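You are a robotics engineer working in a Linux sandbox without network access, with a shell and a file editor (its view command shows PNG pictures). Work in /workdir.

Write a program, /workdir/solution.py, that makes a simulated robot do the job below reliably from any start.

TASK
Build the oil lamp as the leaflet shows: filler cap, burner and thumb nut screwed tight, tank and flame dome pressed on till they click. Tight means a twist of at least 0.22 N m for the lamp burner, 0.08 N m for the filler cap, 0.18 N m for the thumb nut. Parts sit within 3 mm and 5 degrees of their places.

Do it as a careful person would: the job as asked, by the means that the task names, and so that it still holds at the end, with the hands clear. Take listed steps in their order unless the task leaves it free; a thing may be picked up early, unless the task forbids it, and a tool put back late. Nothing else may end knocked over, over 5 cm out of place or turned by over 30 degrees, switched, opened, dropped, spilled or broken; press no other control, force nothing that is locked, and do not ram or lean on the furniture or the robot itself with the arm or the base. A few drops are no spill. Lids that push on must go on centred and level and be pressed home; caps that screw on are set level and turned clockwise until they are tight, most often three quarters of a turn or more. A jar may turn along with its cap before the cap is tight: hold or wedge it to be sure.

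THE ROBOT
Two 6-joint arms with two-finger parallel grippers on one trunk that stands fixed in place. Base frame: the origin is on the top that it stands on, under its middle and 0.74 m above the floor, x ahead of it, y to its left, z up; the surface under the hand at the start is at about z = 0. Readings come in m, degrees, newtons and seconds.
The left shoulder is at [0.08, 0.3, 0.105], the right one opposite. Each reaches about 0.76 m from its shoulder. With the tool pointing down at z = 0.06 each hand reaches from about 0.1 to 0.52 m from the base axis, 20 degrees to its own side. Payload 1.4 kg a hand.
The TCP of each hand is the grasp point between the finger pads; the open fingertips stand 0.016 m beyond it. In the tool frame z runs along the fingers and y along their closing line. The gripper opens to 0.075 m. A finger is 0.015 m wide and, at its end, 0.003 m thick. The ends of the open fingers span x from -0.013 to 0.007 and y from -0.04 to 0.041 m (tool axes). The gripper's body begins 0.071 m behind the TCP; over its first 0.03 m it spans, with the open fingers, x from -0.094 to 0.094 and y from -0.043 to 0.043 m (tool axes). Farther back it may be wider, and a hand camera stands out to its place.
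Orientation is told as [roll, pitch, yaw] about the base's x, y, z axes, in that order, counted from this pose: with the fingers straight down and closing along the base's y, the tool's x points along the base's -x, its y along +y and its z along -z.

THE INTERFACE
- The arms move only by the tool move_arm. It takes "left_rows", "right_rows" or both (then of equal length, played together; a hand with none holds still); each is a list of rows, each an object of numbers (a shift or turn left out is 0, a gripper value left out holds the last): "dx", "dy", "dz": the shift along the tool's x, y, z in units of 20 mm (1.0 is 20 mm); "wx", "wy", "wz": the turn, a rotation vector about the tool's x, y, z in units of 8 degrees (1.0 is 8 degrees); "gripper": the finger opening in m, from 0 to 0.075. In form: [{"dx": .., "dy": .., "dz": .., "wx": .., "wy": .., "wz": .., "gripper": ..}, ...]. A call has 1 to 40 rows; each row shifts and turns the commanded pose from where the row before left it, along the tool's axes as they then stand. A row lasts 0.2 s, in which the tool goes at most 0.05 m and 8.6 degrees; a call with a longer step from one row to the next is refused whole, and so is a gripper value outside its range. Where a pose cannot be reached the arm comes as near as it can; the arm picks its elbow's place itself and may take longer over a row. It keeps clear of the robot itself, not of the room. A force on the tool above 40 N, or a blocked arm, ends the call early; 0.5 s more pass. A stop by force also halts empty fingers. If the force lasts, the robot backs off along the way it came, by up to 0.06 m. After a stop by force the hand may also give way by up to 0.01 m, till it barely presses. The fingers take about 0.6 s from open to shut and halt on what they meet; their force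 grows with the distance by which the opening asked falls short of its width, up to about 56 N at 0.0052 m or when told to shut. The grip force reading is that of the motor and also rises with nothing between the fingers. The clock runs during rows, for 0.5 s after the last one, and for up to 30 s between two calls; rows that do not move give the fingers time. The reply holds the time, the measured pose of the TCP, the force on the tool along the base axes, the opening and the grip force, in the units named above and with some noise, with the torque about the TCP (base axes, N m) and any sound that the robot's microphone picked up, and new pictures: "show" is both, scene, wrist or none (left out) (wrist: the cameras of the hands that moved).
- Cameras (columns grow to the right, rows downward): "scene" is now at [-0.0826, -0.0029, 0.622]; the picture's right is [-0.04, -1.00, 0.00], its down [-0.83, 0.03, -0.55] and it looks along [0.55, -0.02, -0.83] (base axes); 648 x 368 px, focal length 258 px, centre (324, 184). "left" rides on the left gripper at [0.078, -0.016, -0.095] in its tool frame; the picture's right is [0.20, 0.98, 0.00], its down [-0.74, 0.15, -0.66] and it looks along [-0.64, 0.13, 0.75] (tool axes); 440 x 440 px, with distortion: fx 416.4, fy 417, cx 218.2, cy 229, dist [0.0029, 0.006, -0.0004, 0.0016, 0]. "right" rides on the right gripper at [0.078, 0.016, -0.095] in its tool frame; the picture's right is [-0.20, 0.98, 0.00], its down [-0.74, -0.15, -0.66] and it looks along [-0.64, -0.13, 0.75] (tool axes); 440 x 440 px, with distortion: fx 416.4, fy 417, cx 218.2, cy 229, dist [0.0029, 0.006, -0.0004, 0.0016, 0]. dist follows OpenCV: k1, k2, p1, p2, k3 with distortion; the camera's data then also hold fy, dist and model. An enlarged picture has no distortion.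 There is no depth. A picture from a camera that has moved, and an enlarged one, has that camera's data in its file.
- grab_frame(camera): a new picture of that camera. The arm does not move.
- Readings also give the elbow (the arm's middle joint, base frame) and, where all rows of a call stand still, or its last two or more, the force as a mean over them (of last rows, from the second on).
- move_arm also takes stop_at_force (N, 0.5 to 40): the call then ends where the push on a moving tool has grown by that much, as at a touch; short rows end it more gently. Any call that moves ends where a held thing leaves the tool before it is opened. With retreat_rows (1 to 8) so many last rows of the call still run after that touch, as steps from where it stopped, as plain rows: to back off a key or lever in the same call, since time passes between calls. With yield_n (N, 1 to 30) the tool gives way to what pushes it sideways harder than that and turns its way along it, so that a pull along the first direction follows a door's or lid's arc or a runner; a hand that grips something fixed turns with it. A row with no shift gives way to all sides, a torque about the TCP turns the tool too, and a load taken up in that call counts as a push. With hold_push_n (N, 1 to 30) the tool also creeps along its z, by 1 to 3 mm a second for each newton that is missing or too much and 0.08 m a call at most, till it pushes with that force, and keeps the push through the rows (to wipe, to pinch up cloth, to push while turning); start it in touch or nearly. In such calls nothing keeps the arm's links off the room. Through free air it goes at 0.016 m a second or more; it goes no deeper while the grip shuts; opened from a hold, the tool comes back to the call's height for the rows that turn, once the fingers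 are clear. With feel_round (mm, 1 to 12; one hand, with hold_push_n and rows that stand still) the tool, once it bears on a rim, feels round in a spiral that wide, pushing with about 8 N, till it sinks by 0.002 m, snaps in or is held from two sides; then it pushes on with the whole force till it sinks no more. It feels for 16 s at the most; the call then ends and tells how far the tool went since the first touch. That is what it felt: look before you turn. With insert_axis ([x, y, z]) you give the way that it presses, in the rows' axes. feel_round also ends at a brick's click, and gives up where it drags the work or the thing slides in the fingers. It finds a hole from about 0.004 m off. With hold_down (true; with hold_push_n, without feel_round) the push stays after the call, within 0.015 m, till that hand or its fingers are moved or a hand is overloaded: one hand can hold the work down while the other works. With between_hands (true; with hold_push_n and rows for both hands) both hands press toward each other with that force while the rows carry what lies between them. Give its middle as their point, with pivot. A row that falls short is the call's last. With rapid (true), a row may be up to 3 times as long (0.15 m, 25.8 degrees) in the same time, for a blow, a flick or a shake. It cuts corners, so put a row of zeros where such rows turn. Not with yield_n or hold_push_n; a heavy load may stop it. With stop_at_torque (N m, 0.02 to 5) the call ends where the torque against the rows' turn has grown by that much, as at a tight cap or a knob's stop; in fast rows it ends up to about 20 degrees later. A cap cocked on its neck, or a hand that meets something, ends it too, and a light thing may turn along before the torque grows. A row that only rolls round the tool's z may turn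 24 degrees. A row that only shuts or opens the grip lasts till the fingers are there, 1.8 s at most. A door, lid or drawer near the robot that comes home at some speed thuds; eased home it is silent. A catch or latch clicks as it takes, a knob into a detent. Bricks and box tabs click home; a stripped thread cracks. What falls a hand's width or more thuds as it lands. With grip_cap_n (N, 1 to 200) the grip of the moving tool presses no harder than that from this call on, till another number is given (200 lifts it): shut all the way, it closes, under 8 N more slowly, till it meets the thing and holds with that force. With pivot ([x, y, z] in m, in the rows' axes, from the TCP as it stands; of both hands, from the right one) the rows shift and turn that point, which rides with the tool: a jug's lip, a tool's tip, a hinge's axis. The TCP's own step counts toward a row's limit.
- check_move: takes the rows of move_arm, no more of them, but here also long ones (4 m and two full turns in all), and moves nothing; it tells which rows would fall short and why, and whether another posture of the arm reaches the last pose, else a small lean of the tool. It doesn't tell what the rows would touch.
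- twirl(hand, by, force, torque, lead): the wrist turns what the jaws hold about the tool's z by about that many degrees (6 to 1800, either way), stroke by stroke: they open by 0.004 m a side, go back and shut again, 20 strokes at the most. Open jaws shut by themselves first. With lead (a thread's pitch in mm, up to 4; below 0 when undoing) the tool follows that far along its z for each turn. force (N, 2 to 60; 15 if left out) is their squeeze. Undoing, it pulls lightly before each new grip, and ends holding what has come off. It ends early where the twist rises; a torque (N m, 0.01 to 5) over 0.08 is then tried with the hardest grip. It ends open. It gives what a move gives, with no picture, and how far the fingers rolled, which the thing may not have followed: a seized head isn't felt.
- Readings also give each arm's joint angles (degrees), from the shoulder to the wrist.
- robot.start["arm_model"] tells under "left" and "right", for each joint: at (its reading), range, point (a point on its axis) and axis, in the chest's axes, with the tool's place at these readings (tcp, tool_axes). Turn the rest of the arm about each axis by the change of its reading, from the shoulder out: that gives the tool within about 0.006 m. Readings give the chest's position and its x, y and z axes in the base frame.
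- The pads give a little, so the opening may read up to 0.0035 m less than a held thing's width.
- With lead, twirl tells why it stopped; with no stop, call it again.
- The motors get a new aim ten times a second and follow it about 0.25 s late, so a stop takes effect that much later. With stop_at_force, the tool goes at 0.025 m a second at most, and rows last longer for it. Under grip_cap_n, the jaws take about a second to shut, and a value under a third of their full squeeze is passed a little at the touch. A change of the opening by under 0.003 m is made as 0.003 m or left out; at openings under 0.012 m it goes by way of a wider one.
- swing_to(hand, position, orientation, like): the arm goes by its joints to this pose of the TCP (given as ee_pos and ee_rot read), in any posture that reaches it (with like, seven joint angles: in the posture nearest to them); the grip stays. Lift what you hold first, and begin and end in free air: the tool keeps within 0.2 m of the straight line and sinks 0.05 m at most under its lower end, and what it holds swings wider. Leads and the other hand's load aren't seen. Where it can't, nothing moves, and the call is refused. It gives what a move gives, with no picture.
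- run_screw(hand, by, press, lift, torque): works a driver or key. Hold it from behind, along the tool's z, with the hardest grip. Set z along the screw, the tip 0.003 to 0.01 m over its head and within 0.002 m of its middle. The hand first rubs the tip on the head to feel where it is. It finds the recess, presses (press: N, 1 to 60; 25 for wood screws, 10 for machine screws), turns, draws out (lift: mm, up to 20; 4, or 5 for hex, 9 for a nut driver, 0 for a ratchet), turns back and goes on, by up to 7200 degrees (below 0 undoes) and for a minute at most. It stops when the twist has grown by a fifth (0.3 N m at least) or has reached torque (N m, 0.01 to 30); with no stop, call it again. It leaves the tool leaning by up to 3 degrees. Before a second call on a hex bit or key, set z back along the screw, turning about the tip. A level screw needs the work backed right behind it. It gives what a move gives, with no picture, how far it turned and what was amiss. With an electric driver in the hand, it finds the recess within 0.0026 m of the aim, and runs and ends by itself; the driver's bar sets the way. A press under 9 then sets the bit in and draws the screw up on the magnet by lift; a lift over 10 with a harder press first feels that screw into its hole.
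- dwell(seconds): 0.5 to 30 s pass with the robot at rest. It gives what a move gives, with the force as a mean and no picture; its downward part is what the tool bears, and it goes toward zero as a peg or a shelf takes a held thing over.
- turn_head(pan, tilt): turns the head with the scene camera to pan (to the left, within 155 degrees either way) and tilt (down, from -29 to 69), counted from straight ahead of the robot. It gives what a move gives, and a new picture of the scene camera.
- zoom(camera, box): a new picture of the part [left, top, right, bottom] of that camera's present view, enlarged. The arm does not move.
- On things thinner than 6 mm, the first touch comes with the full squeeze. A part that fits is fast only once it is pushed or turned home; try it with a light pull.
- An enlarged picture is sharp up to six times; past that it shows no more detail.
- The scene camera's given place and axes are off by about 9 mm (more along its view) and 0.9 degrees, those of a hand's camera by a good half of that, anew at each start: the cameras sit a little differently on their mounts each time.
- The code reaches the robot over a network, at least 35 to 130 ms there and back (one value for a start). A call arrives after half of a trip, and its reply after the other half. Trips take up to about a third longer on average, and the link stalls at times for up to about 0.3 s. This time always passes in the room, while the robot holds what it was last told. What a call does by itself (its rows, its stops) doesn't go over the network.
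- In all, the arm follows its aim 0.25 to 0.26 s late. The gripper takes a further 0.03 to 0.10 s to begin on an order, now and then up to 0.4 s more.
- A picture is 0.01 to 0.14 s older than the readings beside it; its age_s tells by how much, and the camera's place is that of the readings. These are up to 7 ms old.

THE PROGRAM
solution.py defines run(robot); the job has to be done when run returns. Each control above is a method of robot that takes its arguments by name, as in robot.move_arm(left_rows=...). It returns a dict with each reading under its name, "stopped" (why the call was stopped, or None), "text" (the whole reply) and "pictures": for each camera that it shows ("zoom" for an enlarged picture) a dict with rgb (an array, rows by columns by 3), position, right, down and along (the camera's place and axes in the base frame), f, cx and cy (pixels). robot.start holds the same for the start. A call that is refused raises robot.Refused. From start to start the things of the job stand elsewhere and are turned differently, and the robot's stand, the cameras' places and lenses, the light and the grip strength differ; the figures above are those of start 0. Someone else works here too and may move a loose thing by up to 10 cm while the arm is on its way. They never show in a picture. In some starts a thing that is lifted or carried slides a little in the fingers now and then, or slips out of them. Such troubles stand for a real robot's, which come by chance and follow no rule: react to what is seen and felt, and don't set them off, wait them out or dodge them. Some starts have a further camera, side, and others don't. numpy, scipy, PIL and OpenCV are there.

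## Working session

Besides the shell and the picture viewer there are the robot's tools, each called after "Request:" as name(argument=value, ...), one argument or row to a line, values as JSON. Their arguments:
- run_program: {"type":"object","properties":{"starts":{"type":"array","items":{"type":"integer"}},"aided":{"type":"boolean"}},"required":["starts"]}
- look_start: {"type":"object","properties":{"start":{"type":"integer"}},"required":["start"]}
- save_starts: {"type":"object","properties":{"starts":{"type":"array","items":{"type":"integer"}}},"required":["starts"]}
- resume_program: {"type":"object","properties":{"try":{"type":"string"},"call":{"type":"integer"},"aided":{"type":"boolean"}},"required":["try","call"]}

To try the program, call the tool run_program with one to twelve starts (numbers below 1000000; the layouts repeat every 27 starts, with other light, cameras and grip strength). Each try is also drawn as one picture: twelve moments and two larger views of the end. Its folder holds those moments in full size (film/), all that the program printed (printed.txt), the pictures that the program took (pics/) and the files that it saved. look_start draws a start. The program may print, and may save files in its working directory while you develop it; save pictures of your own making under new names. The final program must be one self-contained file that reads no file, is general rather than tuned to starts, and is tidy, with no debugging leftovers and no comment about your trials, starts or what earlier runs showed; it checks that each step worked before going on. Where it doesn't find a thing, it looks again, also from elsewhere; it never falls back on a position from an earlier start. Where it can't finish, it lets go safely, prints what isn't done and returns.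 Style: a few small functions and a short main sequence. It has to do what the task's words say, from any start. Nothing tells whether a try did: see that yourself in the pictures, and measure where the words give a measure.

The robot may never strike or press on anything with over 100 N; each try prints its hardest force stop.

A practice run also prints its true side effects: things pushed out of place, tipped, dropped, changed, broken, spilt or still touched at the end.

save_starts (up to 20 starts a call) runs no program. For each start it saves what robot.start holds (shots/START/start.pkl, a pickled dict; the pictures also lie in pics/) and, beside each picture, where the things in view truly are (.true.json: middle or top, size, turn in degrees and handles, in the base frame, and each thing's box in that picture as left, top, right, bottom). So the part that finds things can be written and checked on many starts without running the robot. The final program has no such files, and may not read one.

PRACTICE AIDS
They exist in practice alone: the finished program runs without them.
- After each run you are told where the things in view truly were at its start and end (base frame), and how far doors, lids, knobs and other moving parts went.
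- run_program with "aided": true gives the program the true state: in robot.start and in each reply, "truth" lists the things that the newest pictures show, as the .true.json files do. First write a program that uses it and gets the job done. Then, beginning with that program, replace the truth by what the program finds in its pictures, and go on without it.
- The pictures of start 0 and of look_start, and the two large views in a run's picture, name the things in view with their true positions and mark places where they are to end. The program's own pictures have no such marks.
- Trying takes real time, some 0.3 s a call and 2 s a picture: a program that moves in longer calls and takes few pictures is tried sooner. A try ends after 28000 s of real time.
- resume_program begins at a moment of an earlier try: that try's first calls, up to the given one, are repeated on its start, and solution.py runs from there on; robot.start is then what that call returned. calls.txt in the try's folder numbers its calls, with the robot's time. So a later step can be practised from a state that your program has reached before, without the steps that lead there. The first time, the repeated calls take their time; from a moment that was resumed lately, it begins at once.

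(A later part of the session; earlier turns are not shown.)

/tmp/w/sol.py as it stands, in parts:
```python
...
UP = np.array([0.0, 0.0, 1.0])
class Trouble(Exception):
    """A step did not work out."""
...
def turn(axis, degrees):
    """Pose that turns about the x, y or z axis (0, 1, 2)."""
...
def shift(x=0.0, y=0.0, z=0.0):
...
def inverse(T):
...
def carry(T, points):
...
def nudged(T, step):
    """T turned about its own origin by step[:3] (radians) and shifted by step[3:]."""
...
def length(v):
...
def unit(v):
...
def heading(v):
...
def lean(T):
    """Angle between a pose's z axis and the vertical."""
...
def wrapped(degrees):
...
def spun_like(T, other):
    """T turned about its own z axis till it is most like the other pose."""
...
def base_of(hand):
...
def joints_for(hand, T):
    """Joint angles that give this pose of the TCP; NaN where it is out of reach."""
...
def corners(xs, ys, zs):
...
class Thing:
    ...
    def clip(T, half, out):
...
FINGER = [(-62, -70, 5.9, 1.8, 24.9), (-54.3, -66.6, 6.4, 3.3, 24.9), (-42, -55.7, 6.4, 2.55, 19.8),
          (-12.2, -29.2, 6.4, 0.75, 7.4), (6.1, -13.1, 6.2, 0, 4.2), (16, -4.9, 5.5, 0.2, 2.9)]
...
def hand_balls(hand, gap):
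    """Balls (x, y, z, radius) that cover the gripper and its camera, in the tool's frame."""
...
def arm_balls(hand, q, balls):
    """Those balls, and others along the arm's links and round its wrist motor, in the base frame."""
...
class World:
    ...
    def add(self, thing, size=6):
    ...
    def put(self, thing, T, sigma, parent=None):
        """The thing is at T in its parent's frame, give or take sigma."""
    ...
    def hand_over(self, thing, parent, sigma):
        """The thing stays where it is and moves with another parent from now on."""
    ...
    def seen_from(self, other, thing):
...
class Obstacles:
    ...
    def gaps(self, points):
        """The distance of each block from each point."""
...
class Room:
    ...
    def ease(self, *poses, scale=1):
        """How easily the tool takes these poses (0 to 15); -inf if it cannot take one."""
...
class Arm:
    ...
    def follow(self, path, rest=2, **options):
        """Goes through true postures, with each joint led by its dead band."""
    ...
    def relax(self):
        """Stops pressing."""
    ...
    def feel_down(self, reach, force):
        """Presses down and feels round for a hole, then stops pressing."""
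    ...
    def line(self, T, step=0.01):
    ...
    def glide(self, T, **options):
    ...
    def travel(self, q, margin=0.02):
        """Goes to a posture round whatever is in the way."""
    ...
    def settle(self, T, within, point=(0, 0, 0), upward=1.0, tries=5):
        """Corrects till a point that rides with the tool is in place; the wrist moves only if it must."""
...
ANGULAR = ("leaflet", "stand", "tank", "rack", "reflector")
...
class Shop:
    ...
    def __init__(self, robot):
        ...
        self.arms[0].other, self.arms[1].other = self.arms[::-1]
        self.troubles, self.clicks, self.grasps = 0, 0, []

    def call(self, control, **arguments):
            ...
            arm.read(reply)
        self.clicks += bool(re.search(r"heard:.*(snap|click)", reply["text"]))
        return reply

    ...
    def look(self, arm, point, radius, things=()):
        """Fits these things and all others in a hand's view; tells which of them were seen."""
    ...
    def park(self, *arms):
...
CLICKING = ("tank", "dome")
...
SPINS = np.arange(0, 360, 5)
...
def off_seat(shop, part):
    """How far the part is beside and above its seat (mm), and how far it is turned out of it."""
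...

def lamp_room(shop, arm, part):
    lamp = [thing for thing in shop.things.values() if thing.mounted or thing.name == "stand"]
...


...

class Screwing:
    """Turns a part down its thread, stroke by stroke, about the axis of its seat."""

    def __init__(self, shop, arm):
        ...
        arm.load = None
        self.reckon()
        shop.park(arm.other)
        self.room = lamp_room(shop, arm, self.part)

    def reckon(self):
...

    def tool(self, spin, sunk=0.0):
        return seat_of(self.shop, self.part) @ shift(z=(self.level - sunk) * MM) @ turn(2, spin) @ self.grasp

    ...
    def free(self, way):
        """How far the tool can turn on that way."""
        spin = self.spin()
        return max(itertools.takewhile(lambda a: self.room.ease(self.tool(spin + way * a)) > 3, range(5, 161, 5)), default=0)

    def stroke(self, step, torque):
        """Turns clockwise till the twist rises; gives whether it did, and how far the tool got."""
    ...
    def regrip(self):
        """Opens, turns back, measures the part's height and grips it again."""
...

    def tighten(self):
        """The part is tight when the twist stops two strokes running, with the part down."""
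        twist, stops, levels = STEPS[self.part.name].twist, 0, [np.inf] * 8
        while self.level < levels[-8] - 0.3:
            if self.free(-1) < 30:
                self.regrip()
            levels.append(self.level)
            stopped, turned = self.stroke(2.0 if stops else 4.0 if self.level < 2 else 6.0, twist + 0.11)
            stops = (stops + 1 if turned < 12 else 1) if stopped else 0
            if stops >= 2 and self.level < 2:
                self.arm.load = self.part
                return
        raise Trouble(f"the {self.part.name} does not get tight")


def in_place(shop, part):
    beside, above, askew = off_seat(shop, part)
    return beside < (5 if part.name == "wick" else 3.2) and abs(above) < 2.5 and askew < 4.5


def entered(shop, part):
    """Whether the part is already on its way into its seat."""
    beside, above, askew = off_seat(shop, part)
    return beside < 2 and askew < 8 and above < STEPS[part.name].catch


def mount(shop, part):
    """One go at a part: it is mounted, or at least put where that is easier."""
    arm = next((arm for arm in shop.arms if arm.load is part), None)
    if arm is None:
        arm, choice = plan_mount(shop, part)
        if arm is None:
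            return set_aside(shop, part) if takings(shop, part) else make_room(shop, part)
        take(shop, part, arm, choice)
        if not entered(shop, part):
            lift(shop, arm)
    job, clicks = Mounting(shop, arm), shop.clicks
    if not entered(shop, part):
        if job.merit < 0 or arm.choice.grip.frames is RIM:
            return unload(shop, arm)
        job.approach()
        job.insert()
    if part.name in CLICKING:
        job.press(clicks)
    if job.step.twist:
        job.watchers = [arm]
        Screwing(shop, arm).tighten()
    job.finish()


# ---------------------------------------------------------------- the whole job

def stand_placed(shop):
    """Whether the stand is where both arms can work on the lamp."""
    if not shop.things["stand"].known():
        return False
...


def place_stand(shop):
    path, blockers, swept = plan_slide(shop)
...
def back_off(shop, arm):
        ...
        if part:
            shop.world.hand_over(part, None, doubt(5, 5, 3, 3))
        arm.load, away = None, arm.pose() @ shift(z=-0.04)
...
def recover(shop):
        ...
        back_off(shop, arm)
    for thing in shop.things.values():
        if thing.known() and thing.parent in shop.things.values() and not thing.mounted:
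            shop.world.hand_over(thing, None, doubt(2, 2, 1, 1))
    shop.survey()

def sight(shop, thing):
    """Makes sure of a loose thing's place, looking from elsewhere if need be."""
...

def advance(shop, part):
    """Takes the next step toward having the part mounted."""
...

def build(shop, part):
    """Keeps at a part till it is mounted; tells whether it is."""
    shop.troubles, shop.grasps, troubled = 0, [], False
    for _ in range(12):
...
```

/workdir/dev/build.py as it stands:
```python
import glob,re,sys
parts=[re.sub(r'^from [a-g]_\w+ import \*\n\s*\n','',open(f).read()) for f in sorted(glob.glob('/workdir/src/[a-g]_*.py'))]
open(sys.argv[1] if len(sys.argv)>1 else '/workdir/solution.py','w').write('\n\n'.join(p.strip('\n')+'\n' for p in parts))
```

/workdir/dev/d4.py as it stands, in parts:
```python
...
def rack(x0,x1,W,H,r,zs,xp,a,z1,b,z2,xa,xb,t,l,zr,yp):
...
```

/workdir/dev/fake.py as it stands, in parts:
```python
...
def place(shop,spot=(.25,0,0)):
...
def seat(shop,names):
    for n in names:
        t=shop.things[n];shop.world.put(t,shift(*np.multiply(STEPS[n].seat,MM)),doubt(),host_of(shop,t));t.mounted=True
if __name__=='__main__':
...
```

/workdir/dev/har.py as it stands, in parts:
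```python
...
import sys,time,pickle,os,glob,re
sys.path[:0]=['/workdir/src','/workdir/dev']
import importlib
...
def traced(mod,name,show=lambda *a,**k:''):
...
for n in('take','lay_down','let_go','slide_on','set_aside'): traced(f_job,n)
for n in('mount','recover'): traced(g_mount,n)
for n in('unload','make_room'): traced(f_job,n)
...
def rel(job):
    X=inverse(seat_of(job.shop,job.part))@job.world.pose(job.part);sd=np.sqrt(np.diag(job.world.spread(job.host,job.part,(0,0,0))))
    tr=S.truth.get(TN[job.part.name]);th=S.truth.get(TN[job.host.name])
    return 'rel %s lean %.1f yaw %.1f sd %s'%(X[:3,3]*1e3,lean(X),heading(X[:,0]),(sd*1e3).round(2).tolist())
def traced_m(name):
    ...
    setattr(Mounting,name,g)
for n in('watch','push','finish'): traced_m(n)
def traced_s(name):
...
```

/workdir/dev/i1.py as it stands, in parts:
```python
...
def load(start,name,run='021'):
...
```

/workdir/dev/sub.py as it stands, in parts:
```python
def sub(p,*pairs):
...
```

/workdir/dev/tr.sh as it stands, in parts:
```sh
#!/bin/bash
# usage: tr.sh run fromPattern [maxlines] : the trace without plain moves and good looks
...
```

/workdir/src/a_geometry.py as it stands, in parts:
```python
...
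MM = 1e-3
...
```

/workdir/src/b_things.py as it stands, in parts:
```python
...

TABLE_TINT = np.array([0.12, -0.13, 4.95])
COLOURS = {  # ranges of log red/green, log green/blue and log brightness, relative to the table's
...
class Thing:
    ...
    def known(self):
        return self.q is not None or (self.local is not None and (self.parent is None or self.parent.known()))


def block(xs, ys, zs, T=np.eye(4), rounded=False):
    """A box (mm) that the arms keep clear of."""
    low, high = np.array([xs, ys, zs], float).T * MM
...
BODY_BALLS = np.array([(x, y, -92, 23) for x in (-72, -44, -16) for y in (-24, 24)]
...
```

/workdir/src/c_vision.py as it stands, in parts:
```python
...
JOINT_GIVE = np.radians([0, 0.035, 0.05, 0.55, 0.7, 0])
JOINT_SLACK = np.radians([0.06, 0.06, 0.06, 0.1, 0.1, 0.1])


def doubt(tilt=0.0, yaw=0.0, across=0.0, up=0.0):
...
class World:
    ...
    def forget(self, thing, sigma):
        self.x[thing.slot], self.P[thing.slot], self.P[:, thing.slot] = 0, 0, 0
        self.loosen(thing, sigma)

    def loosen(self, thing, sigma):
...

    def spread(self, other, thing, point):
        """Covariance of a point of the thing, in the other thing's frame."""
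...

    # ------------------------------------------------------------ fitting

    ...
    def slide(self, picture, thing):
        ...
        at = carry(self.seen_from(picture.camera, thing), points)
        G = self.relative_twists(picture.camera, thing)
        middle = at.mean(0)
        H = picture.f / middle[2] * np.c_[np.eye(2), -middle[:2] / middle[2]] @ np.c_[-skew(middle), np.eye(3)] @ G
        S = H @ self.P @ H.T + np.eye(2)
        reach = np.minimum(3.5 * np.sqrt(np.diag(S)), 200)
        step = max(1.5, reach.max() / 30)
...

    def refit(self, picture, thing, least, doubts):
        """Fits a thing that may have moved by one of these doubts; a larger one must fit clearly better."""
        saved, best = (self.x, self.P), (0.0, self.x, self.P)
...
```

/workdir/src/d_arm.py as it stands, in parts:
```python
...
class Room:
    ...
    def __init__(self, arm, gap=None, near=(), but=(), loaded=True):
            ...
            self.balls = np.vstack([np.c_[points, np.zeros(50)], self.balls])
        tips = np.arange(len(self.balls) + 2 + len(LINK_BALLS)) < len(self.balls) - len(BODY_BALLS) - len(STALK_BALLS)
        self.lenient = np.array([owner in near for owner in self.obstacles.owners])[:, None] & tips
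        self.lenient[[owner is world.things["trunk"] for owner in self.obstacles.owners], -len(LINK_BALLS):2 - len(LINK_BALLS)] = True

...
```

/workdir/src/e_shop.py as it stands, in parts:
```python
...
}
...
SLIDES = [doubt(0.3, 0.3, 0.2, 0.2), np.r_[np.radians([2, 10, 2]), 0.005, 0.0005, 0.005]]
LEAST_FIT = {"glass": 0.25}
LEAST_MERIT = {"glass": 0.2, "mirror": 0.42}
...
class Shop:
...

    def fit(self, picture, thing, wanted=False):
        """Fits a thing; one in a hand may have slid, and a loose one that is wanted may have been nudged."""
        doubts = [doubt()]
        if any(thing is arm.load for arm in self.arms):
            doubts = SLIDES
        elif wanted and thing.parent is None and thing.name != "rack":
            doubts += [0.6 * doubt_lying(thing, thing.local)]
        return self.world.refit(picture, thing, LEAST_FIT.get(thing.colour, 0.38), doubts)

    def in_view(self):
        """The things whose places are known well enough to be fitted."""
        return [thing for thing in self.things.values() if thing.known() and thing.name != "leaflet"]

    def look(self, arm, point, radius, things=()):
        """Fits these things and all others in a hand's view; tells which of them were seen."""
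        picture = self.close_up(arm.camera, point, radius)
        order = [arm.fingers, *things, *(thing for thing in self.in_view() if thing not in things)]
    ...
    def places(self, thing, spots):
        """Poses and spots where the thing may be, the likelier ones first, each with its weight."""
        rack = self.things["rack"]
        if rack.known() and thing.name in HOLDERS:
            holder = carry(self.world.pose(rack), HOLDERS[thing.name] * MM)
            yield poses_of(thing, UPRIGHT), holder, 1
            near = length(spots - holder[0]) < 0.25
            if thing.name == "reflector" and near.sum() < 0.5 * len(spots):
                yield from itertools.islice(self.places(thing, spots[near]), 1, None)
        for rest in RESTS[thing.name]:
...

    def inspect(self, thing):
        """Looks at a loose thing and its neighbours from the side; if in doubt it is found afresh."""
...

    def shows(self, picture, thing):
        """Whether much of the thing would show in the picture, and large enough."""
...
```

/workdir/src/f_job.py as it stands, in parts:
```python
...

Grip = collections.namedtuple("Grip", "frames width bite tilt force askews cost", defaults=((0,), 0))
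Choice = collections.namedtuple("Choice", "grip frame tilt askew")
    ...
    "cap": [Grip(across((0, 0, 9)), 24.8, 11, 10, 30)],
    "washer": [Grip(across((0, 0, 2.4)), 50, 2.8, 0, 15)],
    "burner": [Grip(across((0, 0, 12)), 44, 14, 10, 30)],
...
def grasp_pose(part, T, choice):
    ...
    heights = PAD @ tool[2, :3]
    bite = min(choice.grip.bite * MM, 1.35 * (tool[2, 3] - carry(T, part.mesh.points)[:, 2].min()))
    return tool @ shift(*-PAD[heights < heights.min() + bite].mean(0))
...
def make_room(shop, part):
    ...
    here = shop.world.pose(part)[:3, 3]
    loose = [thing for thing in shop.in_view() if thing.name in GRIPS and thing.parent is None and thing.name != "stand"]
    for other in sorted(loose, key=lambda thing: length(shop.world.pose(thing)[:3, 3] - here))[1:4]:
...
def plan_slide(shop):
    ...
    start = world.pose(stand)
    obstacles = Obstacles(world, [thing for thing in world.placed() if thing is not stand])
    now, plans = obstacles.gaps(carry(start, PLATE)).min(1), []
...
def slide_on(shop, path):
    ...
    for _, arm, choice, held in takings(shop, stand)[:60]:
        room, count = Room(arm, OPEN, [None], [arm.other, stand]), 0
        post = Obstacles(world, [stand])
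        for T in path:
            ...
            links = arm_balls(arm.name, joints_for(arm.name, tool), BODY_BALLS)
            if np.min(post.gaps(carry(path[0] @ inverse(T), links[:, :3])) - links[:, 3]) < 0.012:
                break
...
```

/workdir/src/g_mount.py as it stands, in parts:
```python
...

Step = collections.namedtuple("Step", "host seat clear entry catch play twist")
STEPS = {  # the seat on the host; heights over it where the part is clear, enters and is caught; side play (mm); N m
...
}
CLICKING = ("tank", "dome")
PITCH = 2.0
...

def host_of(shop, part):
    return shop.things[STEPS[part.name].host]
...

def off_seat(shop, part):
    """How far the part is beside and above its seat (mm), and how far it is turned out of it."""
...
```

```bash
cd /workdir; dev/tr.sh 024_start9 "^> mount wick" 400 150 | grep -v "^  < watch\|^  < stroke\|^  < regrip\|'torque'\|bearings" | head -90
```

```text
> mount wick (real 1142s)
> take wick left w9 f2 t30 a0 (real 1144s)
#543 t1023 L n4 {'force': 15} F [-0.2 -0.5 1. ] M [0.01, -0.02, 0.06] g30.7/0 
 #555 look L: wick 0.90/0.3, stand 0.67/1.1, collar 0.59/0.9 MISS burner
 < watch rel [ -0.1 -1.1 115.6] lean 0.6 yaw 30.0
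#557 t1047 L n3 {'force': 12} F [ 1.1 -1.5 1.1] M [0.02, -0.02, 0.03] g7.8/24 
 #558 look L: wick 0.90/0.2, stand 0.69/0.2, collar 0.60/0.8 MISS burner
 < watch rel [ -0.6 -0.8 106.2] lean 0.6 yaw 29.5
#560 t1049 L n3 {'force': 12} F [ 0.8 -1.3 1.4] M [0.05, 0.01, -0.02] g7.8/25 
 #561 look L: wick 0.89/0.2, stand 0.70/0.4, collar 0.55/0.4 MISS burner
 < watch rel [ 0.1 -0.1 96.3] lean 0.2 yaw 29.5
#563 t1056 L n27 {'force': 8} F [ 0.6 -0.8 1.2] M [0.06, 0.0, -0.03] g7.8/24 
 < push 98.3 8 rel [-0. 0.9 -0.9] lean 0.2 yaw 29.7
> let_go left burner (real 1197s)
 < finish rel [0.2 0.9 0. ] lean 0.2 yaw 29.7
== built wick True t1060 real 1202 cpu 144
> mount collar (real 1213s)
> take collar right w58 f0 t15 a0 (real 1214s)
#580 t1084 R n4 {'force': 15} F [-0.1 -0.2 0.7] M [0.0, 0.02, 0.0] g75.0/0 
 < watch rel [-0.7 0. 54.4] lean 0.6 yaw 175.2
#593 t1109 R n3 {'force': 12} F [-0. -0.3 0.7] M [-0.02, 0.01, 0.03] g55.4/28 
 < watch rel [-0. 1.2 46.7] lean 0.2 yaw 174.8
#596 t1113 R n6 {'force': 12} F [1.4 2. 0.5] M [-0.02, 0.02, 0.02] g55.4/28 
 < watch rel [0.1 1.2 6.7] lean 0.7 yaw 174.5
 < watch rel [-0.7 -0.4 9.5] lean 0.6 yaw 174.9
 < watch rel [ 0.6 -0.5 7.9] lean 0.5 yaw 174.7
#618 t1137 R n5 {'force': 8} F [-0.9 -1.8 -0.4] M [-0.01, -0.02, -0.03] g55.4/28 stopped in row 3: 
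 < push 10.6 8 rel [-0.1 -0.3 6.5] lean 0.7 yaw 174.7
#619 t1154 R n2 {'hold_push_n': 10, 'feel_round': 3, 'insert_axis': [0.257, 0.001, 0.966]} F [-0.5 -0.5 8.4] M [0.17, 0.02, 0.03] g55.4/28 the right t
> let_go right burner (real 1324s)
 < finish rel [ 0.3 -0.5 0.2] lean 0.2 yaw 174.2
== built collar True t1160 real 1331 cpu 156
> mount dome (real 1343s)
> take dome left w36 f20 t20 a0 (real 1349s)
#637 t1189 L n4 {'force': 15} F [-0.7 -0.3 1.1] M [0.05, -0.01, 0.05] g57.9/0 
 < watch rel [-0.7 0.3 51.3] lean 0.5 yaw 100.4
#650 t1212 L n4 {'force': 12} F [ 0.7 -0.9 0.7] M [0.02, 0.01, 0.07] g34.2/50 
 < watch rel [ 0.7 1.9 40.1] lean 0.4 yaw 100.4
 < watch rel [-0.7 -0.5 39.9] lean 0.2 yaw 100.4
#657 t1219 L n5 {'force': 12} F [ 0.7 -1.4 0.7] M [0.03, 0.06, 0.02] g34.2/50 
 < watch rel [-1.2 -1.9 13.6] lean 0.4 yaw 100.4
 < watch rel [-0.7 0. 11.9] lean 0.6 yaw 100.4
 < watch rel [-0.5 0.4 12.4] lean 0.3 yaw 100.5
#667 t1229 L n6 {'force': 8} F [ 0.7 -0.3 2.6] M [-0.01, 0.06, -0.02] g34.2/50 
 < push 14.4 8 rel [0.4 0.1 0.8] lean 0.3 yaw 100.5
#668 t1230 L n5 {'force': 36} F [-0.7 2.6 15.7] M [0.08, 0.07, -0.01] g34.2/49 
 < push 10 36 rel [ 0.5 -0.1 -0.8] lean 0.6 yaw 100.4
#670 t1233 L n6 {'force': 36} F [-0.9 5.3 23. ] M [0.02, 0.13, -0.04] g34.2/50 heard: snap
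 < push 15 36 rel [ 0.5 -0.1 -4.6] lean 1.7 yaw 100.3
> let_go left burner (real 1446s)
 #675 look L: dome 0.77/2.3, stand 0.69/1.4, tank 0.72/0.6, cap 0.76/0.1, washer 0.47/0.1, collar 0.60/0.1, chimney 0.30/0.2 MISS burner
 < finish rel [-0.3 -0.4 0.2] lean 0.7 yaw 100.2
== built dome True t1238 real 1451 cpu 173
 find reflector True 20.9s
 #681 review gone [] reflector [3,1,-2] L51
> mount reflector (real 1483s)
> take reflector left w16 f0 t50 a0 (real 1484s)
#689 t1284 L n4 {'force': 15} F [-0.1 0.4 0.4] M [0.0, 0.02, -0.04] g37.1/0 
 #701 look L: reflector 0.54/0.1 MISS stand
 < watch rel [ 2.8 4.3 80.5] lean 2.1 yaw -1.6
#703 t1308 L n4 {'force': 12} F [ 1.3 -1.4 1.2] M [0.03, 0.03, -0.01] g15.0/50 
 #704 look L: reflector 0.51/2.9 MISS stand
 < watch rel [ 0.4 -1.3 72.2] lean 2.6 yaw 0.9
 #707 look L: reflector 0.53/2.5 MISS stand
 < watch rel [-0.7 1.1 71.7] lean 1.8 yaw -3.3
 #710 look L: reflector 0.54/3.8 MISS stand
 < watch rel [ 0.3 -0.5 73.1] lean 0.1 yaw 3.5
#713 t1315 L n3 {'force': 12} F [ 0.9 -1.9 0.7] M [0.04, 0.0, 0.0] g15.0/50 
 #714 look L: reflector 0.48/0.2 MISS stand
 < watch rel [ 1. 0.2 62. ] lean 0.2 yaw -0.6
 #719 look L: reflector 0.52/1.0 MISS stand
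 < watch rel [ 0.7 0.1 64. ] lean 0.9 yaw -0.8
 #726 look L: reflector 0.50/0.2 MISS stand
 < watch rel [-0.2 0.4 63.4] lean 0.0 yaw -0.7
#728 t1332 L n19 {'force': 8} F [-0.7 -0.3 3.3] M [0.01, -0.01, -0.02] g15.0/50 
 < push 65.4 8 rel [ 1.5 -0.7 0.7] lean 0.2 yaw -1.1
> let_go left stand (real 1570s)
 < finish rel [0.1 0.5 0.7] lean 2.1 yaw -0.4
== built reflector True t1335 real 1574 cpu 195
> mount nut (real 1583s)
> take nut right w26 f0 t35 a0 (real 1584s)
#745 t1360 R n4 {'force': 15} F [-2.9 -1.9 -0. ] M [-0.04, 0.03, -0.04] g47.4/0 
 < watch rel [-0.5 1. 36.6] lean 0.8 yaw 164.9
#760 t1385 R n4 {'force': 12} F [1.7 1.2 1.2] M [-0.01, 0.08, 0.0] g24.6/27 
 < watch rel [ 1.5 -0.6 25.8] lean 0.5 yaw 165.0
 < watch rel [ 0.3 -0.5 25.2] lean 1.2 yaw 165.1
#766 t1390 R n4 {'force': 12} F [0.1 0.2 0.7] M [0.01, 0.06, -0.01] g24.6/28 
 < watch rel [ 0.6 -0.2 15.1] lean 1.1 yaw 165.7
 < watch rel [-0.7 -0.1 15. ] lean 1.1 yaw 166.4
 < watch rel [-0.4 -0.4 14.9] lean 1.0 yaw 167.9
```

```bash
cd /workdir; cp -r src bak/src_024; cat > /tmp/w/p1.py <<'EOF'
import sys; sys.path.insert(0,'/workdir/dev')
from sub import sub
sub('b_things.py',
("""        return self.q is not None or (self.local is not None and (self.parent is None or self.parent.known()))
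""","""        return self.q is not None or (self.local is not None and (self.parent is None or self.parent.known()))

    def in_lamp(self):
        return self.mounted or self.name == "stand"
"""),
("""TABLE_TINT = """,'''Step = collections.namedtuple("Step", "host seat clear entry catch play view twist")
STEPS = {  # the seat on the host; heights over it where the part is clear, enters and is caught;
    # side play and the radius to be watched (all in mm); the twist that makes it tight (N m)
    "tank": Step("stand", (0, -32, 10), 30, 14, 9, 1.0, 130, 0),
    "cap": Step("tank", (46, 0, 50), 25, 10, 6.5, 0.8, 45, 0.08),
    "washer": Step("tank", (-16, 0, 50), 30, 16, 2.5, 1.0, 55, 0),
    "burner": Step("tank", (-16, 0, 53.5), 28, 12.5, 8, 0.8, 55, 0.22),
    "wick": Step("burner", (0, 0, -49.7), 106, 94, 2.5, 1.0, 45, 0),
    "collar": Step("burner", (0, 0, 18), 46, 6, 2, 0.45, 60, 0),
    "dome": Step("burner", (0, 0, 24), 40, 10, 7, 0.6, 50, 0),
    "reflector": Step("stand", (-16, 61, 151), 72, 60, 2.5, 0.6, 90, 0),
    "nut": Step("stand", (-16, 61, 199), 26, 12, 9, 0.6, 45, 0.18),
    "chimney": Step("collar", (0, 0, 4), 52, 16, 3, 1.0, 65, 0),
}
TABLE_TINT = '''))
sub('c_vision.py',
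("""            G = self.relative_twists(picture.camera, thing)
            information = A.T @ (weights[:, None] * A)
            gain = self.P @ G.T @ np.linalg.inv(np.eye(6) + information @ G @ self.P @ G.T)
            self.x = prior + gain @ A.T @ (weights * (gap + A @ G @ (self.x - prior)))
""","""            swelling = pull @ unit(at.mean(0))
            swelling *= EDGE_BIAS * picture.f / at[:, 2].mean() / np.median(np.abs(swelling))
            weighted = A.T * weights - np.outer(A.T @ (weights * swelling), weights * swelling) / (1 + weights @ swelling ** 2)
            G, information = self.relative_twists(picture.camera, thing), weighted @ A
            gain = self.P @ G.T @ np.linalg.inv(np.eye(6) + information @ G @ self.P @ G.T)
            self.x = prior + gain @ weighted @ (gap + A @ G @ (self.x - prior))
"""),
("""JOINT_SLACK = np.radians([0.06, 0.06, 0.06, 0.1, 0.1, 0.1])
""","""JOINT_SLACK = np.radians([0.06, 0.06, 0.06, 0.1, 0.1, 0.1])
EDGE_BIAS = 0.15 * MM  # a thing may look this much stouter or slimmer, which makes its size a poor gauge of depth
"""),
("""    def refit(self, picture, thing, least, doubts):
        \"\"\"Fits a thing that may have moved by one of these doubts; a larger one must fit clearly better.\"\"\"""",
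"""    def refit(self, picture, thing, least, loose, doubts):
        \"\"\"Fits a thing that may have moved with the loose one by one of these doubts; a larger one must fit clearly better.\"\"\""""),
("            self.loosen(thing, sigma)\n            quality = self.fit(picture, thing, least)","            self.loosen(loose, sigma)\n            quality = self.fit(picture, thing, least)"),
(("    def spread(self, other","    # ------------------------------------------------------------ fitting"),""))
sub('d_arm.py',
(("        tips = np.arange(len(self.balls) + 2","        self.lenient[[owner is"),
"""        tips = np.pad(self.balls[:, 3] < 0.006, (0, 2 + len(LINK_BALLS)))
        fingers = np.arange(len(tips)) < len(self.balls) - len(BODY_BALLS) - len(STALK_BALLS)
        self.lenient = np.array([(owner in near) & (tips if owner and owner.in_lamp() else fingers) for owner in self.obstacles.owners])
"""))
sub('e_shop.py',
('LEAST_FIT = {"glass": 0.25}','LEAST_FIT = {"glass": 0.25, "black": 0.3}'),
(("    def fit(self, picture, thing, wanted=False):","    def in_view"),
'''    def fit(self, picture, thing, wanted=False):
        """Fits a thing; one in a hand may have slid, and one that is wanted may have been nudged."""
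        doubts, loose = [doubt()], thing.parent if thing.mounted and thing.name == "tank" else thing
        if any(loose is arm.load for arm in self.arms):
            doubts = SLIDES
        elif wanted and not loose.mounted and thing.name != "rack":
            doubts += [0.6 * doubt_lying(loose, self.world.pose(loose))]
        return self.world.refit(picture, thing, LEAST_FIT.get(thing.colour, 0.38), loose, doubts)

    def host_of(self, part):
        return self.things[STEPS[part.name].host]

    def seat_of(self, part):
        return self.world.pose(self.host_of(part)) @ shift(*np.multiply(STEPS[part.name].seat, MM))

'''),
("""        rack = self.things["rack"]
        if rack.known() and thing.name in HOLDERS:
""","""        rack = self.things["rack"]
        if self.troubles and thing.name in STEPS and self.host_of(thing).known() and self.host_of(thing).in_lamp():
            yield poses_of(thing, UPRIGHT), carry(self.seat_of(thing), corners([0], [0], (0, 0.005))), 1
        if rack.known() and thing.name in HOLDERS:
"""),
("yield from itertools.islice(self.places(thing, spots[near]), 1, None)","yield from ((poses_of(thing, rest), spots[near], 0.85 + 0.15 * (not i)) for i, rest in enumerate(RESTS[thing.name]))"),
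(("    def inspect(self, thing):","    def shows"),
'''    def face(self, thing):
        """Takes a hand's camera to look at a thing from the side, and tells which arm's."""
        T = self.world.pose(thing)
        middle, views = carry(T, thing.mesh.centre), []
        hidden = [thing, *(other for other in self.things.values() if other.mounted and thing.parent)]
        for arm in self.arms:
            def worth(way):
                _, behind, above = -way @ T[:3, :3]
                angle = min(behind + 0.3, 0) + 0.5 * above if thing.name == "reflector" else -abs(way[2] + 0.7)
                return 10 * angle - 15 * length(middle - base_of(arm.name))

            views += self.viewpoints(Room(arm, but=[arm.other]), middle, (0.24, 0.3, 0.36), hidden, worth)
        return self.turn_to(views)

    def inspect(self, thing):
        """Looks at a loose thing and its neighbours; if in doubt it is found afresh."""
        arm, T = self.face(thing), self.world.pose(thing)
        if arm:
            self.peer(arm, carry(T, thing.mesh.centre), [thing] if self.troubles or lean(T) > 15 else [])

'''))
sub('f_job.py',
('"frames width bite tilt force askews cost", defaults=((0,), 0))','"frames width bite tilt force askews cost under", defaults=((0,), 0, 0))'),
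('''    "washer": [Grip(across((0, 0, 2.4)), 50, 2.8, 0, 15)],''',
'''    "washer": [Grip(across((0, 0, 1.75)), 50, 9, 0, 25, under=6), Grip(across((0, 0, 2.4)), 50, 2.8, 0, 25, cost=8)],'''),
("1.35 * (tool[2, 3] - carry(T, part.mesh.points)[:, 2].min()))","1.35 * (tool[2, 3] - carry(T, part.mesh.points)[:, 2].min()) + choice.grip.under * MM)"),
("""if thing.name in GRIPS and thing.parent is None and thing.name != "stand"]""","""if thing.name in GRIPS and thing.parent is None and not thing.in_lamp()]"""),
("obstacles = Obstacles(world, [thing for thing in world.placed() if thing is not stand])","obstacles = Obstacles(world, [thing for thing in world.placed() if not (thing.in_lamp() or thing.parent and thing.parent.in_lamp())])"),
("""        room, count = Room(arm, OPEN, [None], [arm.other, stand]), 0
""","""        room, count = Room(arm, OPEN, [None], [arm.other, *(thing for thing in world.placed() if thing.in_lamp())]), 0
"""))
s=open('/workdir/src/g_mount.py').read()
import re
i=s.index('Step = collections');j=s.index('CLICKING =');s=s[:i]+s[j:]
i=s.index('def host_of');j=s.index('def off_seat');s=s[:i]+s[j:]
s=re.sub(r'(host_of|seat_of)\(((?:self\.)?shop), ',r'\2.\1(',s)
open('/workdir/src/g_mount.py','w').write(s)
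EOF
python3 /tmp/w/p1.py && grep -n "host_of\|seat_of" src/g_mount.py dev/har.py dev/fake.py dev/f3.py | wc -l; cat dev/f3.py
```

```text
12
from fake import *
def settled(th,X):
    if th.name in ANGULAR: return X
    r=min(RESTS[th.name],key=lambda r:abs(r[0]-lean(X)));return shift(*X[:2,3])@resting(th,r,heading(X[:,2])-90)@turn(2,37)
def chainplan(shop,th,n=4):
    o=[]
    for k in range(n):
        t=time.time();a,c=plan_mount(shop,th)
        if a: return o+['MOUNT '+a.name[0]+' '+ch(c)]
        W=takings(shop,th)
        if not W: return o+['NO TAKING']
        try: X,a,c=find_laying(shop,th,W)
        except Trouble as e: return o+[str(e).upper()]
        o+=['lay %s L%.0f r%.0f %s %s (%.0fs)'%((X[:2,3]*1e3).round(),lean(X),np.degrees(np.arcsin(X[2,0])),a.name[0],ch(c),time.time()-t)];shop.world.put(th,settled(th,X),doubt())
    return o+['LOOP']
if __name__=='__main__':
    for s in ():
        shop=make(s);place(shop);seat(shop,list(STEPS)[:7]);print(s,*chainplan(shop,shop.things['reflector']))
    rng=np.random.default_rng(0)
    for n in sys.argv[1:]:
      for rest in RESTS[n][n!='wick':]:
        for k in range(2):
            shop=make(1);place(shop);seat(shop,list(STEPS)[:list(STEPS).index(n)]);th=shop.things[n]
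            sp,room=free_spots(shop,th,NOWHERE);sp=sp[length(sp-(.25,0,0))<.33];p=sp[rng.integers(len(sp))]
            shop.world.put(th,shift(*p)@resting(th,rest,rng.uniform(0,360)),doubt());print(n,rest,(p[:2]*1e3).round(),*chainplan(shop,th))
```

```bash
cd /workdir; cat > /tmp/w/p2.py <<'EOF'
import sys; sys.path.insert(0,'/workdir/dev')
from sub import sub
sub('b_things.py',("""        return self.mounted or self.name == "stand"
""","""        return self.name == "stand" or (self.parent is not None and self.parent.in_lamp())
"""))
sub('c_vision.py',("/ np.median(np.abs(swelling))","/ (np.median(np.abs(swelling)) + 1e-9)"))
sub('e_shop.py',
("""        hidden = [thing, *(other for other in self.things.values() if other.mounted and thing.parent)]""",
"""        hidden = [thing, *(other for other in self.things.values() if other.mounted and thing.in_lamp())]"""),
("""    def host_of(self, part):""","""    def lamp(self):
        return [thing for thing in self.world.placed() if thing.in_lamp()]

    def host_of(self, part):"""),
("self.host_of(thing).known() and self.host_of(thing).in_lamp():","self.host_of(thing) in self.lamp():"))
sub('f_job.py',
("if not (thing.in_lamp() or thing.parent and thing.parent.in_lamp())])","if not thing.in_lamp()])"),
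("[arm.other, *(thing for thing in world.placed() if thing.in_lamp())]), 0\n        post = Obstacles(world, [stand])","[arm.other, *shop.lamp()]), 0\n        lamp = Obstacles(world, shop.lamp())"),
("np.min(post.gaps(","np.min(lamp.gaps("))
sub('g_mount.py',
(("def lamp_room","class Screwing"),
'''def in_place(shop, part):
    beside, above, askew = off_seat(shop, part)
    return beside < (5 if part.name == "wick" else 3) and abs(above) < 2.5 and askew < 4.5


def entered(shop, part):
    """Whether the part is already on its way into its seat."""
    if not (part.known() and shop.host_of(part) in shop.lamp()):
        return False
    beside, above, askew = off_seat(shop, part)
    return beside < 5 and askew < 10 and -8 < above < STEPS[part.name].entry - 3


def sight_seated(shop, part, arms, height=0.5):
    """Measures a part that should be so many mm above its seat; tells whether it showed."""
    step, host = STEPS[part.name], shop.host_of(part)
    shop.world.put(part, shift(*np.add(step.seat, height * UP) * MM), doubt(1.2, 1.2 * (part.name in ANGULAR), 0.5, 2), host)
    mouth = carry(shop.seat_of(part), step.entry * MM * UP)
    return part in [thing for arm in arms for thing in shop.look(arm, mouth, step.view * MM + 0.01, [*supports(shop, part), part])]


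def supports(shop, part):
    """What tells the place of the part's seat, the plainest first."""
    return [thing for thing in shop.lamp() if thing.name == "tank" and thing.mounted and thing is not shop.host_of(part)] + [shop.host_of(part)]


def lamp_room(shop, arm, part):
    return Room(arm, opening(GRIPS[part.name][0], 12), shop.lamp(), [arm.other, part], loaded=False)


def drop_of(held):
    """How far the fingertips reach below a part that is held so (mm)."""
    tips = carry(inverse(held), corners(FINGER[-1][1:3], [0], FINGER[-1][:1]) * MM)
    return max(-tips[:, 2].min() / MM, 0)


def mountings(shop, room, part, held):
    """The merit of mounting a part that is held so, and the tool's best pose for it with the part in its seat."""
    step, seat = STEPS[part.name], shop.seat_of(part) @ shift(z=1.3 * drop_of(held) * MM)
    tools = [seat @ turn(2, spin) @ inverse(held) for spin in ([0] if part.name in ANGULAR else SPINS)]
    eases = np.array([room.ease(tool, tool @ shift(z=-0.035), shift(z=step.clear * MM) @ tool) for tool in tools])
    if step.twist:
        eases += sum(np.cumprod([np.roll(eases > 4, way * k) for k in range(1, 13)], axis=0).sum(0) for way in (1, -1)) / 3
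    eases += 0.3 * (np.maximum(np.roll(eases, 2), 0) + np.maximum(np.roll(eases, -2), 0))
    return eases.max(), tools[eases.argmax()]


def fit_to_mount(part, choice, held):
    """Whether a grasp is firm enough for mounting and, where the part must click, upright enough for pressing."""
    return choice.grip.frames is not RIM and (part.name not in CLICKING or held[2, 2] < -0.85)


def plan_mount(shop, part):
    """The best arm and grasp for taking the part and mounting it, if there is one."""
    rooms, merits, options = {arm: lamp_room(shop, arm, part) for arm in shop.arms}, {}, [(-np.inf, None, None)]
    for merit, arm, choice, held in takings(shop, part):
        if fit_to_mount(part, choice, held):
            key = arm, id(choice.frame if part.name in ANGULAR else choice.grip), choice.tilt, choice.askew
            if key not in merits:
                merits[key] = mountings(shop, rooms[arm], part, held)[0]
            options.append((merit + merits[key], arm, choice))
    return max(options, key=lambda option: option[0])[1:]


class Mounting:
    """Brings the part in an arm's grip into its seat, watched by both hands."""

    def __init__(self, shop, arm):
        self.shop, self.world, self.arm, self.part = shop, shop.world, arm, arm.load
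        self.step, self.host, self.watchers = STEPS[arm.load.name], shop.host_of(arm.load), [arm]
        self.merit, self.planned = mountings(shop, lamp_room(shop, arm, self.part), self.part, self.held())

    def held(self):
        return self.world.seen_from(self.arm.hand, self.part)

    def goal(self, height):
        """The tool's pose that has the part so many mm above its seat."""
        seat = self.shop.seat_of(self.part)
        seat = seat if self.part.name in ANGULAR else spun_like(seat, self.planned @ self.held())
        return seat @ shift(z=height * MM) @ inverse(self.held())

    def height(self):
        """How much farther the part can go down while it is held (mm)."""
        return off_seat(self.shop, self.part)[1] - drop_of(self.held())

    def mouth(self):
        return carry(self.shop.seat_of(self.part), self.step.entry * MM * UP)

    def measure(self):
        """Fits the part and its host from each watching hand; gives what each of them saw."""
        self.world.loosen(self.host, doubt(0.05, 0.1, 0.2, 0.1))
        things = [*supports(self.shop, self.part), self.part]
        views = [self.shop.look(arm, self.mouth(), self.step.view * MM, things) for arm in self.watchers]
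        check_grip(self.arm)
        return views

    def watch(self):
        """Measures, and tells how many hands saw both the part and its host."""
        views = self.measure()
        if not any(thing.in_lamp() for seen in views for thing in seen):
            raise Trouble("the lamp is not where it was")
        if not any(self.part in seen for seen in views):
            raise Trouble(f"the {self.part.name} has shifted in the grip")
        return sum(self.part in seen and self.host in seen for seen in views)

    def call_watcher(self):
        """Brings the other hand's camera to look across the latest line of sight."""
        arm, room = self.arm, Room(self.arm.other)
        lower = arm_balls(arm.name, joints_for(arm.name, self.goal(0)), hand_balls(arm.name, OPEN))
        room.others = np.vstack([room.others, lower])
        latest = unit((self.mouth() - self.world.pose(self.watchers[-1].camera)[:3, 3]) * (1, 1, 0))
        hidden = [thing for thing in self.shop.things.values() if thing.mounted or thing is self.part]
        views = self.shop.viewpoints(room, self.mouth(), (0.2, 0.25, 0.3), hidden,
                                     lambda way: 8 * len(self.watchers) * abs(np.cross(latest, way)[2]) + 4 * way[2])
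        if self.shop.turn_to(views, alone=False):
            self.watchers = [arm, arm.other]

    def line_up(self, height, play):
        self.arm.glide(self.goal(height), stop_at_force=12)
        for _ in range(3):
            self.watch()
            beside, _, askew = off_seat(self.shop, self.part)
            if beside < play and askew < 2:
                return
            self.arm.settle(self.goal(height), 0.8 * play * MM, self.held()[:3, 3], upward=0.3)

    def approach(self):
        """Brings the part over its seat and makes sure that it is seen there from two sides."""
        arm = self.arm
        self.shop.park(arm.other)
        arm.travel(joints_for(arm.name, self.goal(self.step.clear + 10)))
        sight_load(self.shop, arm)
        self.call_watcher()
        self.watch()
        self.line_up(self.step.clear, 1.5)
        if self.watch() < 2 or self.part.name in SLENDER:
            self.call_watcher()
            self.watch()

    def push(self, depth, force):
        """Goes so many mm straight down, or till the push has grown by the force."""
        self.arm.follow(self.arm.line(shift(z=-depth * MM) @ self.arm.pose(), 0.004), stop_at_force=force)
        self.arm.relax()

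    def sink(self):
        """Pushes the part down, feeling round for the way if need be; tells whether it is caught."""
        firm = min(14, 0.7 * self.arm.choice.grip.force)
        for force in (8, firm, None, firm):
            beside, _, askew = off_seat(self.shop, self.part)
            if self.height() < self.step.catch or beside > 4 or askew > 6:
                break
            if force:
                self.push(self.height() + 2, force)
            else:
                self.arm.feel_down(3, 10)
            self.world.loosen(self.shop.things["stand"], doubt(0, 0.3, 0.5, 0))
            self.measure()
        return self.height() < self.step.catch and off_seat(self.shop, self.part)[0] < 5

    def insert(self):
        """Lowers the part till it is in its seat, or on the thread or the catch."""
        for attempt in range(5):
            if attempt % 2 == 0 and attempt or not entered(self.shop, self.part):
                self.line_up(self.step.entry + 3, self.step.play)
            if self.sink():
                return
            self.call_watcher()
        raise Trouble(f"the {self.part.name} does not go in")

    def press(self):
        """Pushes ever harder till a click is heard."""
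        for depth in (10, 15, 22):
            if not self.shop.clicked:
                self.push(depth, 36)
        if not self.shop.clicked:
            raise Trouble(f"the {self.part.name} does not click")

    def finish(self):
        """Lets go and checks the part's place."""
        let_go(self.shop, self.arm, self.host)
        if not (sight_seated(self.shop, self.part, self.watchers) and in_place(self.shop, self.part)):
            raise Trouble(f"the {self.part.name} does not show in its place")
        self.part.mounted = True


'''),
('SPINS = ','SLENDER = ("wick", "reflector")\nSPINS = '),
(("        self.reckon()\n        shop.park(arm.other)","    def tool(self"),
'''        shop.world.hand_over(self.part, shop.host_of(self.part), doubt())
        shop.park(arm.other)
        self.room = lamp_room(shop, arm, self.part)

'''),
("self.room.ease(self.tool(spin + way * a)) > 3","self.room.ease(self.tool(spin + way * a), scale=1.6) > 3"),
("""        self.reckon()
        seen = self.shop.look(arm, self.world.pose(part)[:3, 3], 0.05, [self.shop.host_of(part), part])
        if part not in seen:
""","""        self.world.loosen(self.shop.things["stand"], doubt(0, 0.7, 1, 0))
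        if not sight_seated(self.shop, part, [arm], self.level) or not entered(self.shop, part):
"""),
(("    def tighten(self):","# ---------------------------------------------------------------- the whole job"),
'''    def tighten(self):
        """The part is tight when the twist stops two strokes running, with the part down."""
        twist, stops, left = STEPS[self.part.name].twist, 0, 2000
        while left > 0:
            if self.free(-1) < 30 or (stops and self.level >= 2):
                self.regrip()
            stopped, turned = self.stroke(2.0 if stops else 4.0 if self.level < 2 else 6.0, twist + 0.11)
            stops, left = (stops + 1 if turned < 12 else 1) if stopped else 0, left - max(turned, 60)
            if stops >= 2 and self.level < 2:
                self.arm.load = self.part
                return
        raise Trouble(f"the {self.part.name} does not get tight")


def mount(shop, part):
    """One go at a part: it is mounted, or at least put where that is easier."""
    arm = next((arm for arm in shop.arms if arm.load is part), None)
    if arm is None:
        arm, choice = plan_mount(shop, part)
        if arm is None:
            return set_aside(shop, part) if takings(shop, part) else make_room(shop, part)
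        take(shop, part, arm, choice)
        if not entered(shop, part):
            lift(shop, arm)
    job = Mounting(shop, arm)
    if not entered(shop, part):
        if job.merit < 0 or not fit_to_mount(part, arm.choice, job.held()):
            return unload(shop, arm)
        job.approach()
        shop.clicked = False
    job.insert()
    if part.name in CLICKING:
        job.press()
    if job.step.twist:
        job.watchers = [arm]
        Screwing(shop, arm).tighten()
    job.finish()


'''),
(("def stand_placed","def place_stand"),
'''def stand_placed(shop, part):
    """Whether the stand is where both arms can work on the lamp; that matters most for the reflector."""
    if not shop.things["stand"].known():
        return False
    T, slack = shop.world.pose(shop.things["stand"]), 1 if part.name in ("tank", "reflector") else 1.5
    turned = wrapped(heading(T[:, 0]) - heading(T[:3, 3] - base_of("left")) + 62)
    return bool(np.all(np.abs([T[0, 3] - 0.25, T[1, 3] + 0.02, turned]) < np.multiply((0.08, 0.12, 15), slack)))


'''),
("""    if part and part.name != "stand" and grips(arm) and not (shop.host_of(part).known() and entered(shop, part)):
""","""    inside = part and part.name != "stand" and entered(shop, part)
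    if part and part.name != "stand" and grips(arm) and not inside:
"""),
("shop.world.hand_over(part, None, doubt(5, 5, 3, 3))","shop.world.hand_over(part, shop.host_of(part) if inside else None, doubt(5, 5, 3, 3))"),
("""    for thing in shop.things.values():
        if thing.known() and thing.parent in shop.things.values() and not thing.mounted:
            shop.world.hand_over(thing, None, doubt(2, 2, 1, 1))
""",""),
(("def advance","def build"),
'''def recheck(shop, part):
    """Looks from the side at a part that was left on the lamp: it is done, on its way, or else loose again."""
    step = STEPS[part.name]
    height, arm = np.clip(off_seat(shop, part)[1], 0.5, step.catch), shop.face(part)
    if not (arm and sight_seated(shop, part, [arm], height) and entered(shop, part)):
        shop.world.hand_over(part, None, doubt(3, 3, 2, 2))
    elif in_place(shop, part) and not step.twist and (shop.clicked or part.name not in CLICKING):
        part.mounted = True


def advance(shop, part):
    """Takes the next step toward having the part mounted."""
    for arm in shop.arms:
        if arm.load:
            sight_load(shop, arm)
            return mount(shop, part) if arm.load is part and stand_placed(shop, part) else unload(shop, arm)
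    if part in shop.lamp():
        recheck(shop, part)
        if part.in_lamp():
            return part.mounted or mount(shop, part)
    if not stand_placed(shop, part):
        sight(shop, shop.things["stand"])
        return stand_placed(shop, part) or place_stand(shop)
    sight(shop, part)
    return stand_placed(shop, part) and mount(shop, part)


'''),
("shop.troubles, shop.grasps, troubled = 0, [], False","shop.troubles, shop.grasps, shop.clicked, troubled = 0, [], False, False"))
sub('e_shop.py',("self.troubles, self.clicks, self.grasps = 0, 0, []","self.troubles, self.clicked, self.grasps = 0, False, []"),
("self.clicks += bool(","self.clicked |= bool("))
s=open('/workdir/dev/har.py').read()
s=s.replace("X=inverse(seat_of(job.shop,job.part))@job.world.pose(job.part);sd=np.sqrt(np.diag(job.world.spread(job.host,job.part,(0,0,0))))","X=inverse(job.shop.seat_of(job.part))@job.world.pose(job.part);w=job.world")
s=s.replace("""    return 'rel %s lean %.1f yaw %.1f sd %s'%(X[:3,3]*1e3,lean(X),heading(X[:,0]),(sd*1e3).round(2).tolist())""",
"""    e=''
    if tr and th and job.host.name!='stand':
        d=carry(w.pose(job.part),job.part.mesh.centre)-carry(w.pose(job.host),job.host.mesh.centre)-np.subtract(tr['centre'],th['centre']);e='err %s ttilt %s'%(d*1e3,tr.get('tilt'))
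    return 'rel %s lean %.1f yaw %.0f %s'%(X[:3,3]*1e3,lean(X),heading(X[:,0]),e)""")
s=s.replace("for n in('watch','push','finish')","for n in('measure','push','finish')")
s=s.replace("for n in('mount','recover'): traced(g_mount,n)","for n in('mount','recover','recheck'): traced(g_mount,n)")
open('/workdir/dev/har.py','w').write(s)
s=open('/workdir/dev/fake.py').read().replace("host_of(shop,t)","shop.host_of(t)");open('/workdir/dev/fake.py','w').write(s)
EOF
python3 /tmp/w/p2.py && python3 dev/build.py /tmp/w/sol.py && python3 dev/lint.py; sed -n '/^class Screwing/,/^def mount/p' src/g_mount.py
```

```text
unused {'run'}
unused methods []
2153 lines; long 6
class Screwing:
    """Turns a part down its thread, stroke by stroke, about the axis of its seat."""

    def __init__(self, shop, arm):
        self.shop, self.world, self.arm, self.part = shop, shop.world, arm, arm.load
        self.grasp, self.level = shop.world.seen_from(self.part, arm.hand), off_seat(shop, self.part)[1]
        arm.load = None
        shop.world.hand_over(self.part, shop.host_of(self.part), doubt())
        shop.park(arm.other)
        self.room = lamp_room(shop, arm, self.part)

    def tool(self, spin, sunk=0.0):
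        return self.shop.seat_of(self.part) @ shift(z=(self.level - sunk) * MM) @ turn(2, spin) @ self.grasp

    def spin(self):
        return heading((inverse(self.shop.seat_of(self.part)) @ self.arm.pose() @ inverse(self.grasp))[:, 0])

    def free(self, way):
        """How far the tool can turn on that way."""
        spin = self.spin()
        return max(itertools.takewhile(lambda a: self.room.ease(self.tool(spin + way * a), scale=1.6) > 3, range(5, 161, 5)), default=0)

    def stroke(self, step, torque):
        """Turns clockwise till the twist rises; gives whether it did, and how far the tool got."""
        spin = self.spin()
        path = [self.tool(spin - a, 0.5 + a * PITCH / 360) for a in np.arange(step, max(self.free(-1), 10) + 0.1, step)]
        reply = self.arm.follow([joints_for(self.arm.name, T) for T in path], stop_at_torque=torque)
        turned = wrapped(spin - self.spin())
        self.level -= turned * PITCH / 360
        self.arm.relax()
        return "torque" in (reply["stopped"] or ""), turned

    def regrip(self):
        """Opens, turns back, measures the part's height and grips it again."""
        arm, part = self.arm, self.part
        arm.grip(opening(arm.choice.grip, 12))
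        self.grasp = grasp_pose(part, np.eye(4), arm.choice)
        spin, back = self.spin(), self.free(1)
        arm.move([joints_for(arm.name, self.tool(spin + a)) for a in np.linspace(0, back, back // 7 + 2)])
        self.world.loosen(self.shop.things["stand"], doubt(0, 0.7, 1, 0))
        if not sight_seated(self.shop, part, [arm], self.level) or not entered(self.shop, part):
            raise Trouble(f"the {part.name} is off its thread")
        self.level = off_seat(self.shop, part)[1]
        arm.settle(self.tool(spin + back), MM)
        arm.grip(0, arm.choice.grip.force)
        check_grip(arm)

    def tighten(self):
        """The part is tight when the twist stops two strokes running, with the part down."""
        twist, stops, left = STEPS[self.part.name].twist, 0, 2000
        while left > 0:
            if self.free(-1) < 30 or (stops and self.level >= 2):
                self.regrip()
            stopped, turned = self.stroke(2.0 if stops else 4.0 if self.level < 2 else 6.0, twist + 0.11)
            stops, left = (stops + 1 if turned < 12 else 1) if stopped else 0, left - max(turned, 60)
            if stops >= 2 and self.level < 2:
                self.arm.load = self.part
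                return
        raise Trouble(f"the {self.part.name} does not get tight")


def mount(shop, part):
```

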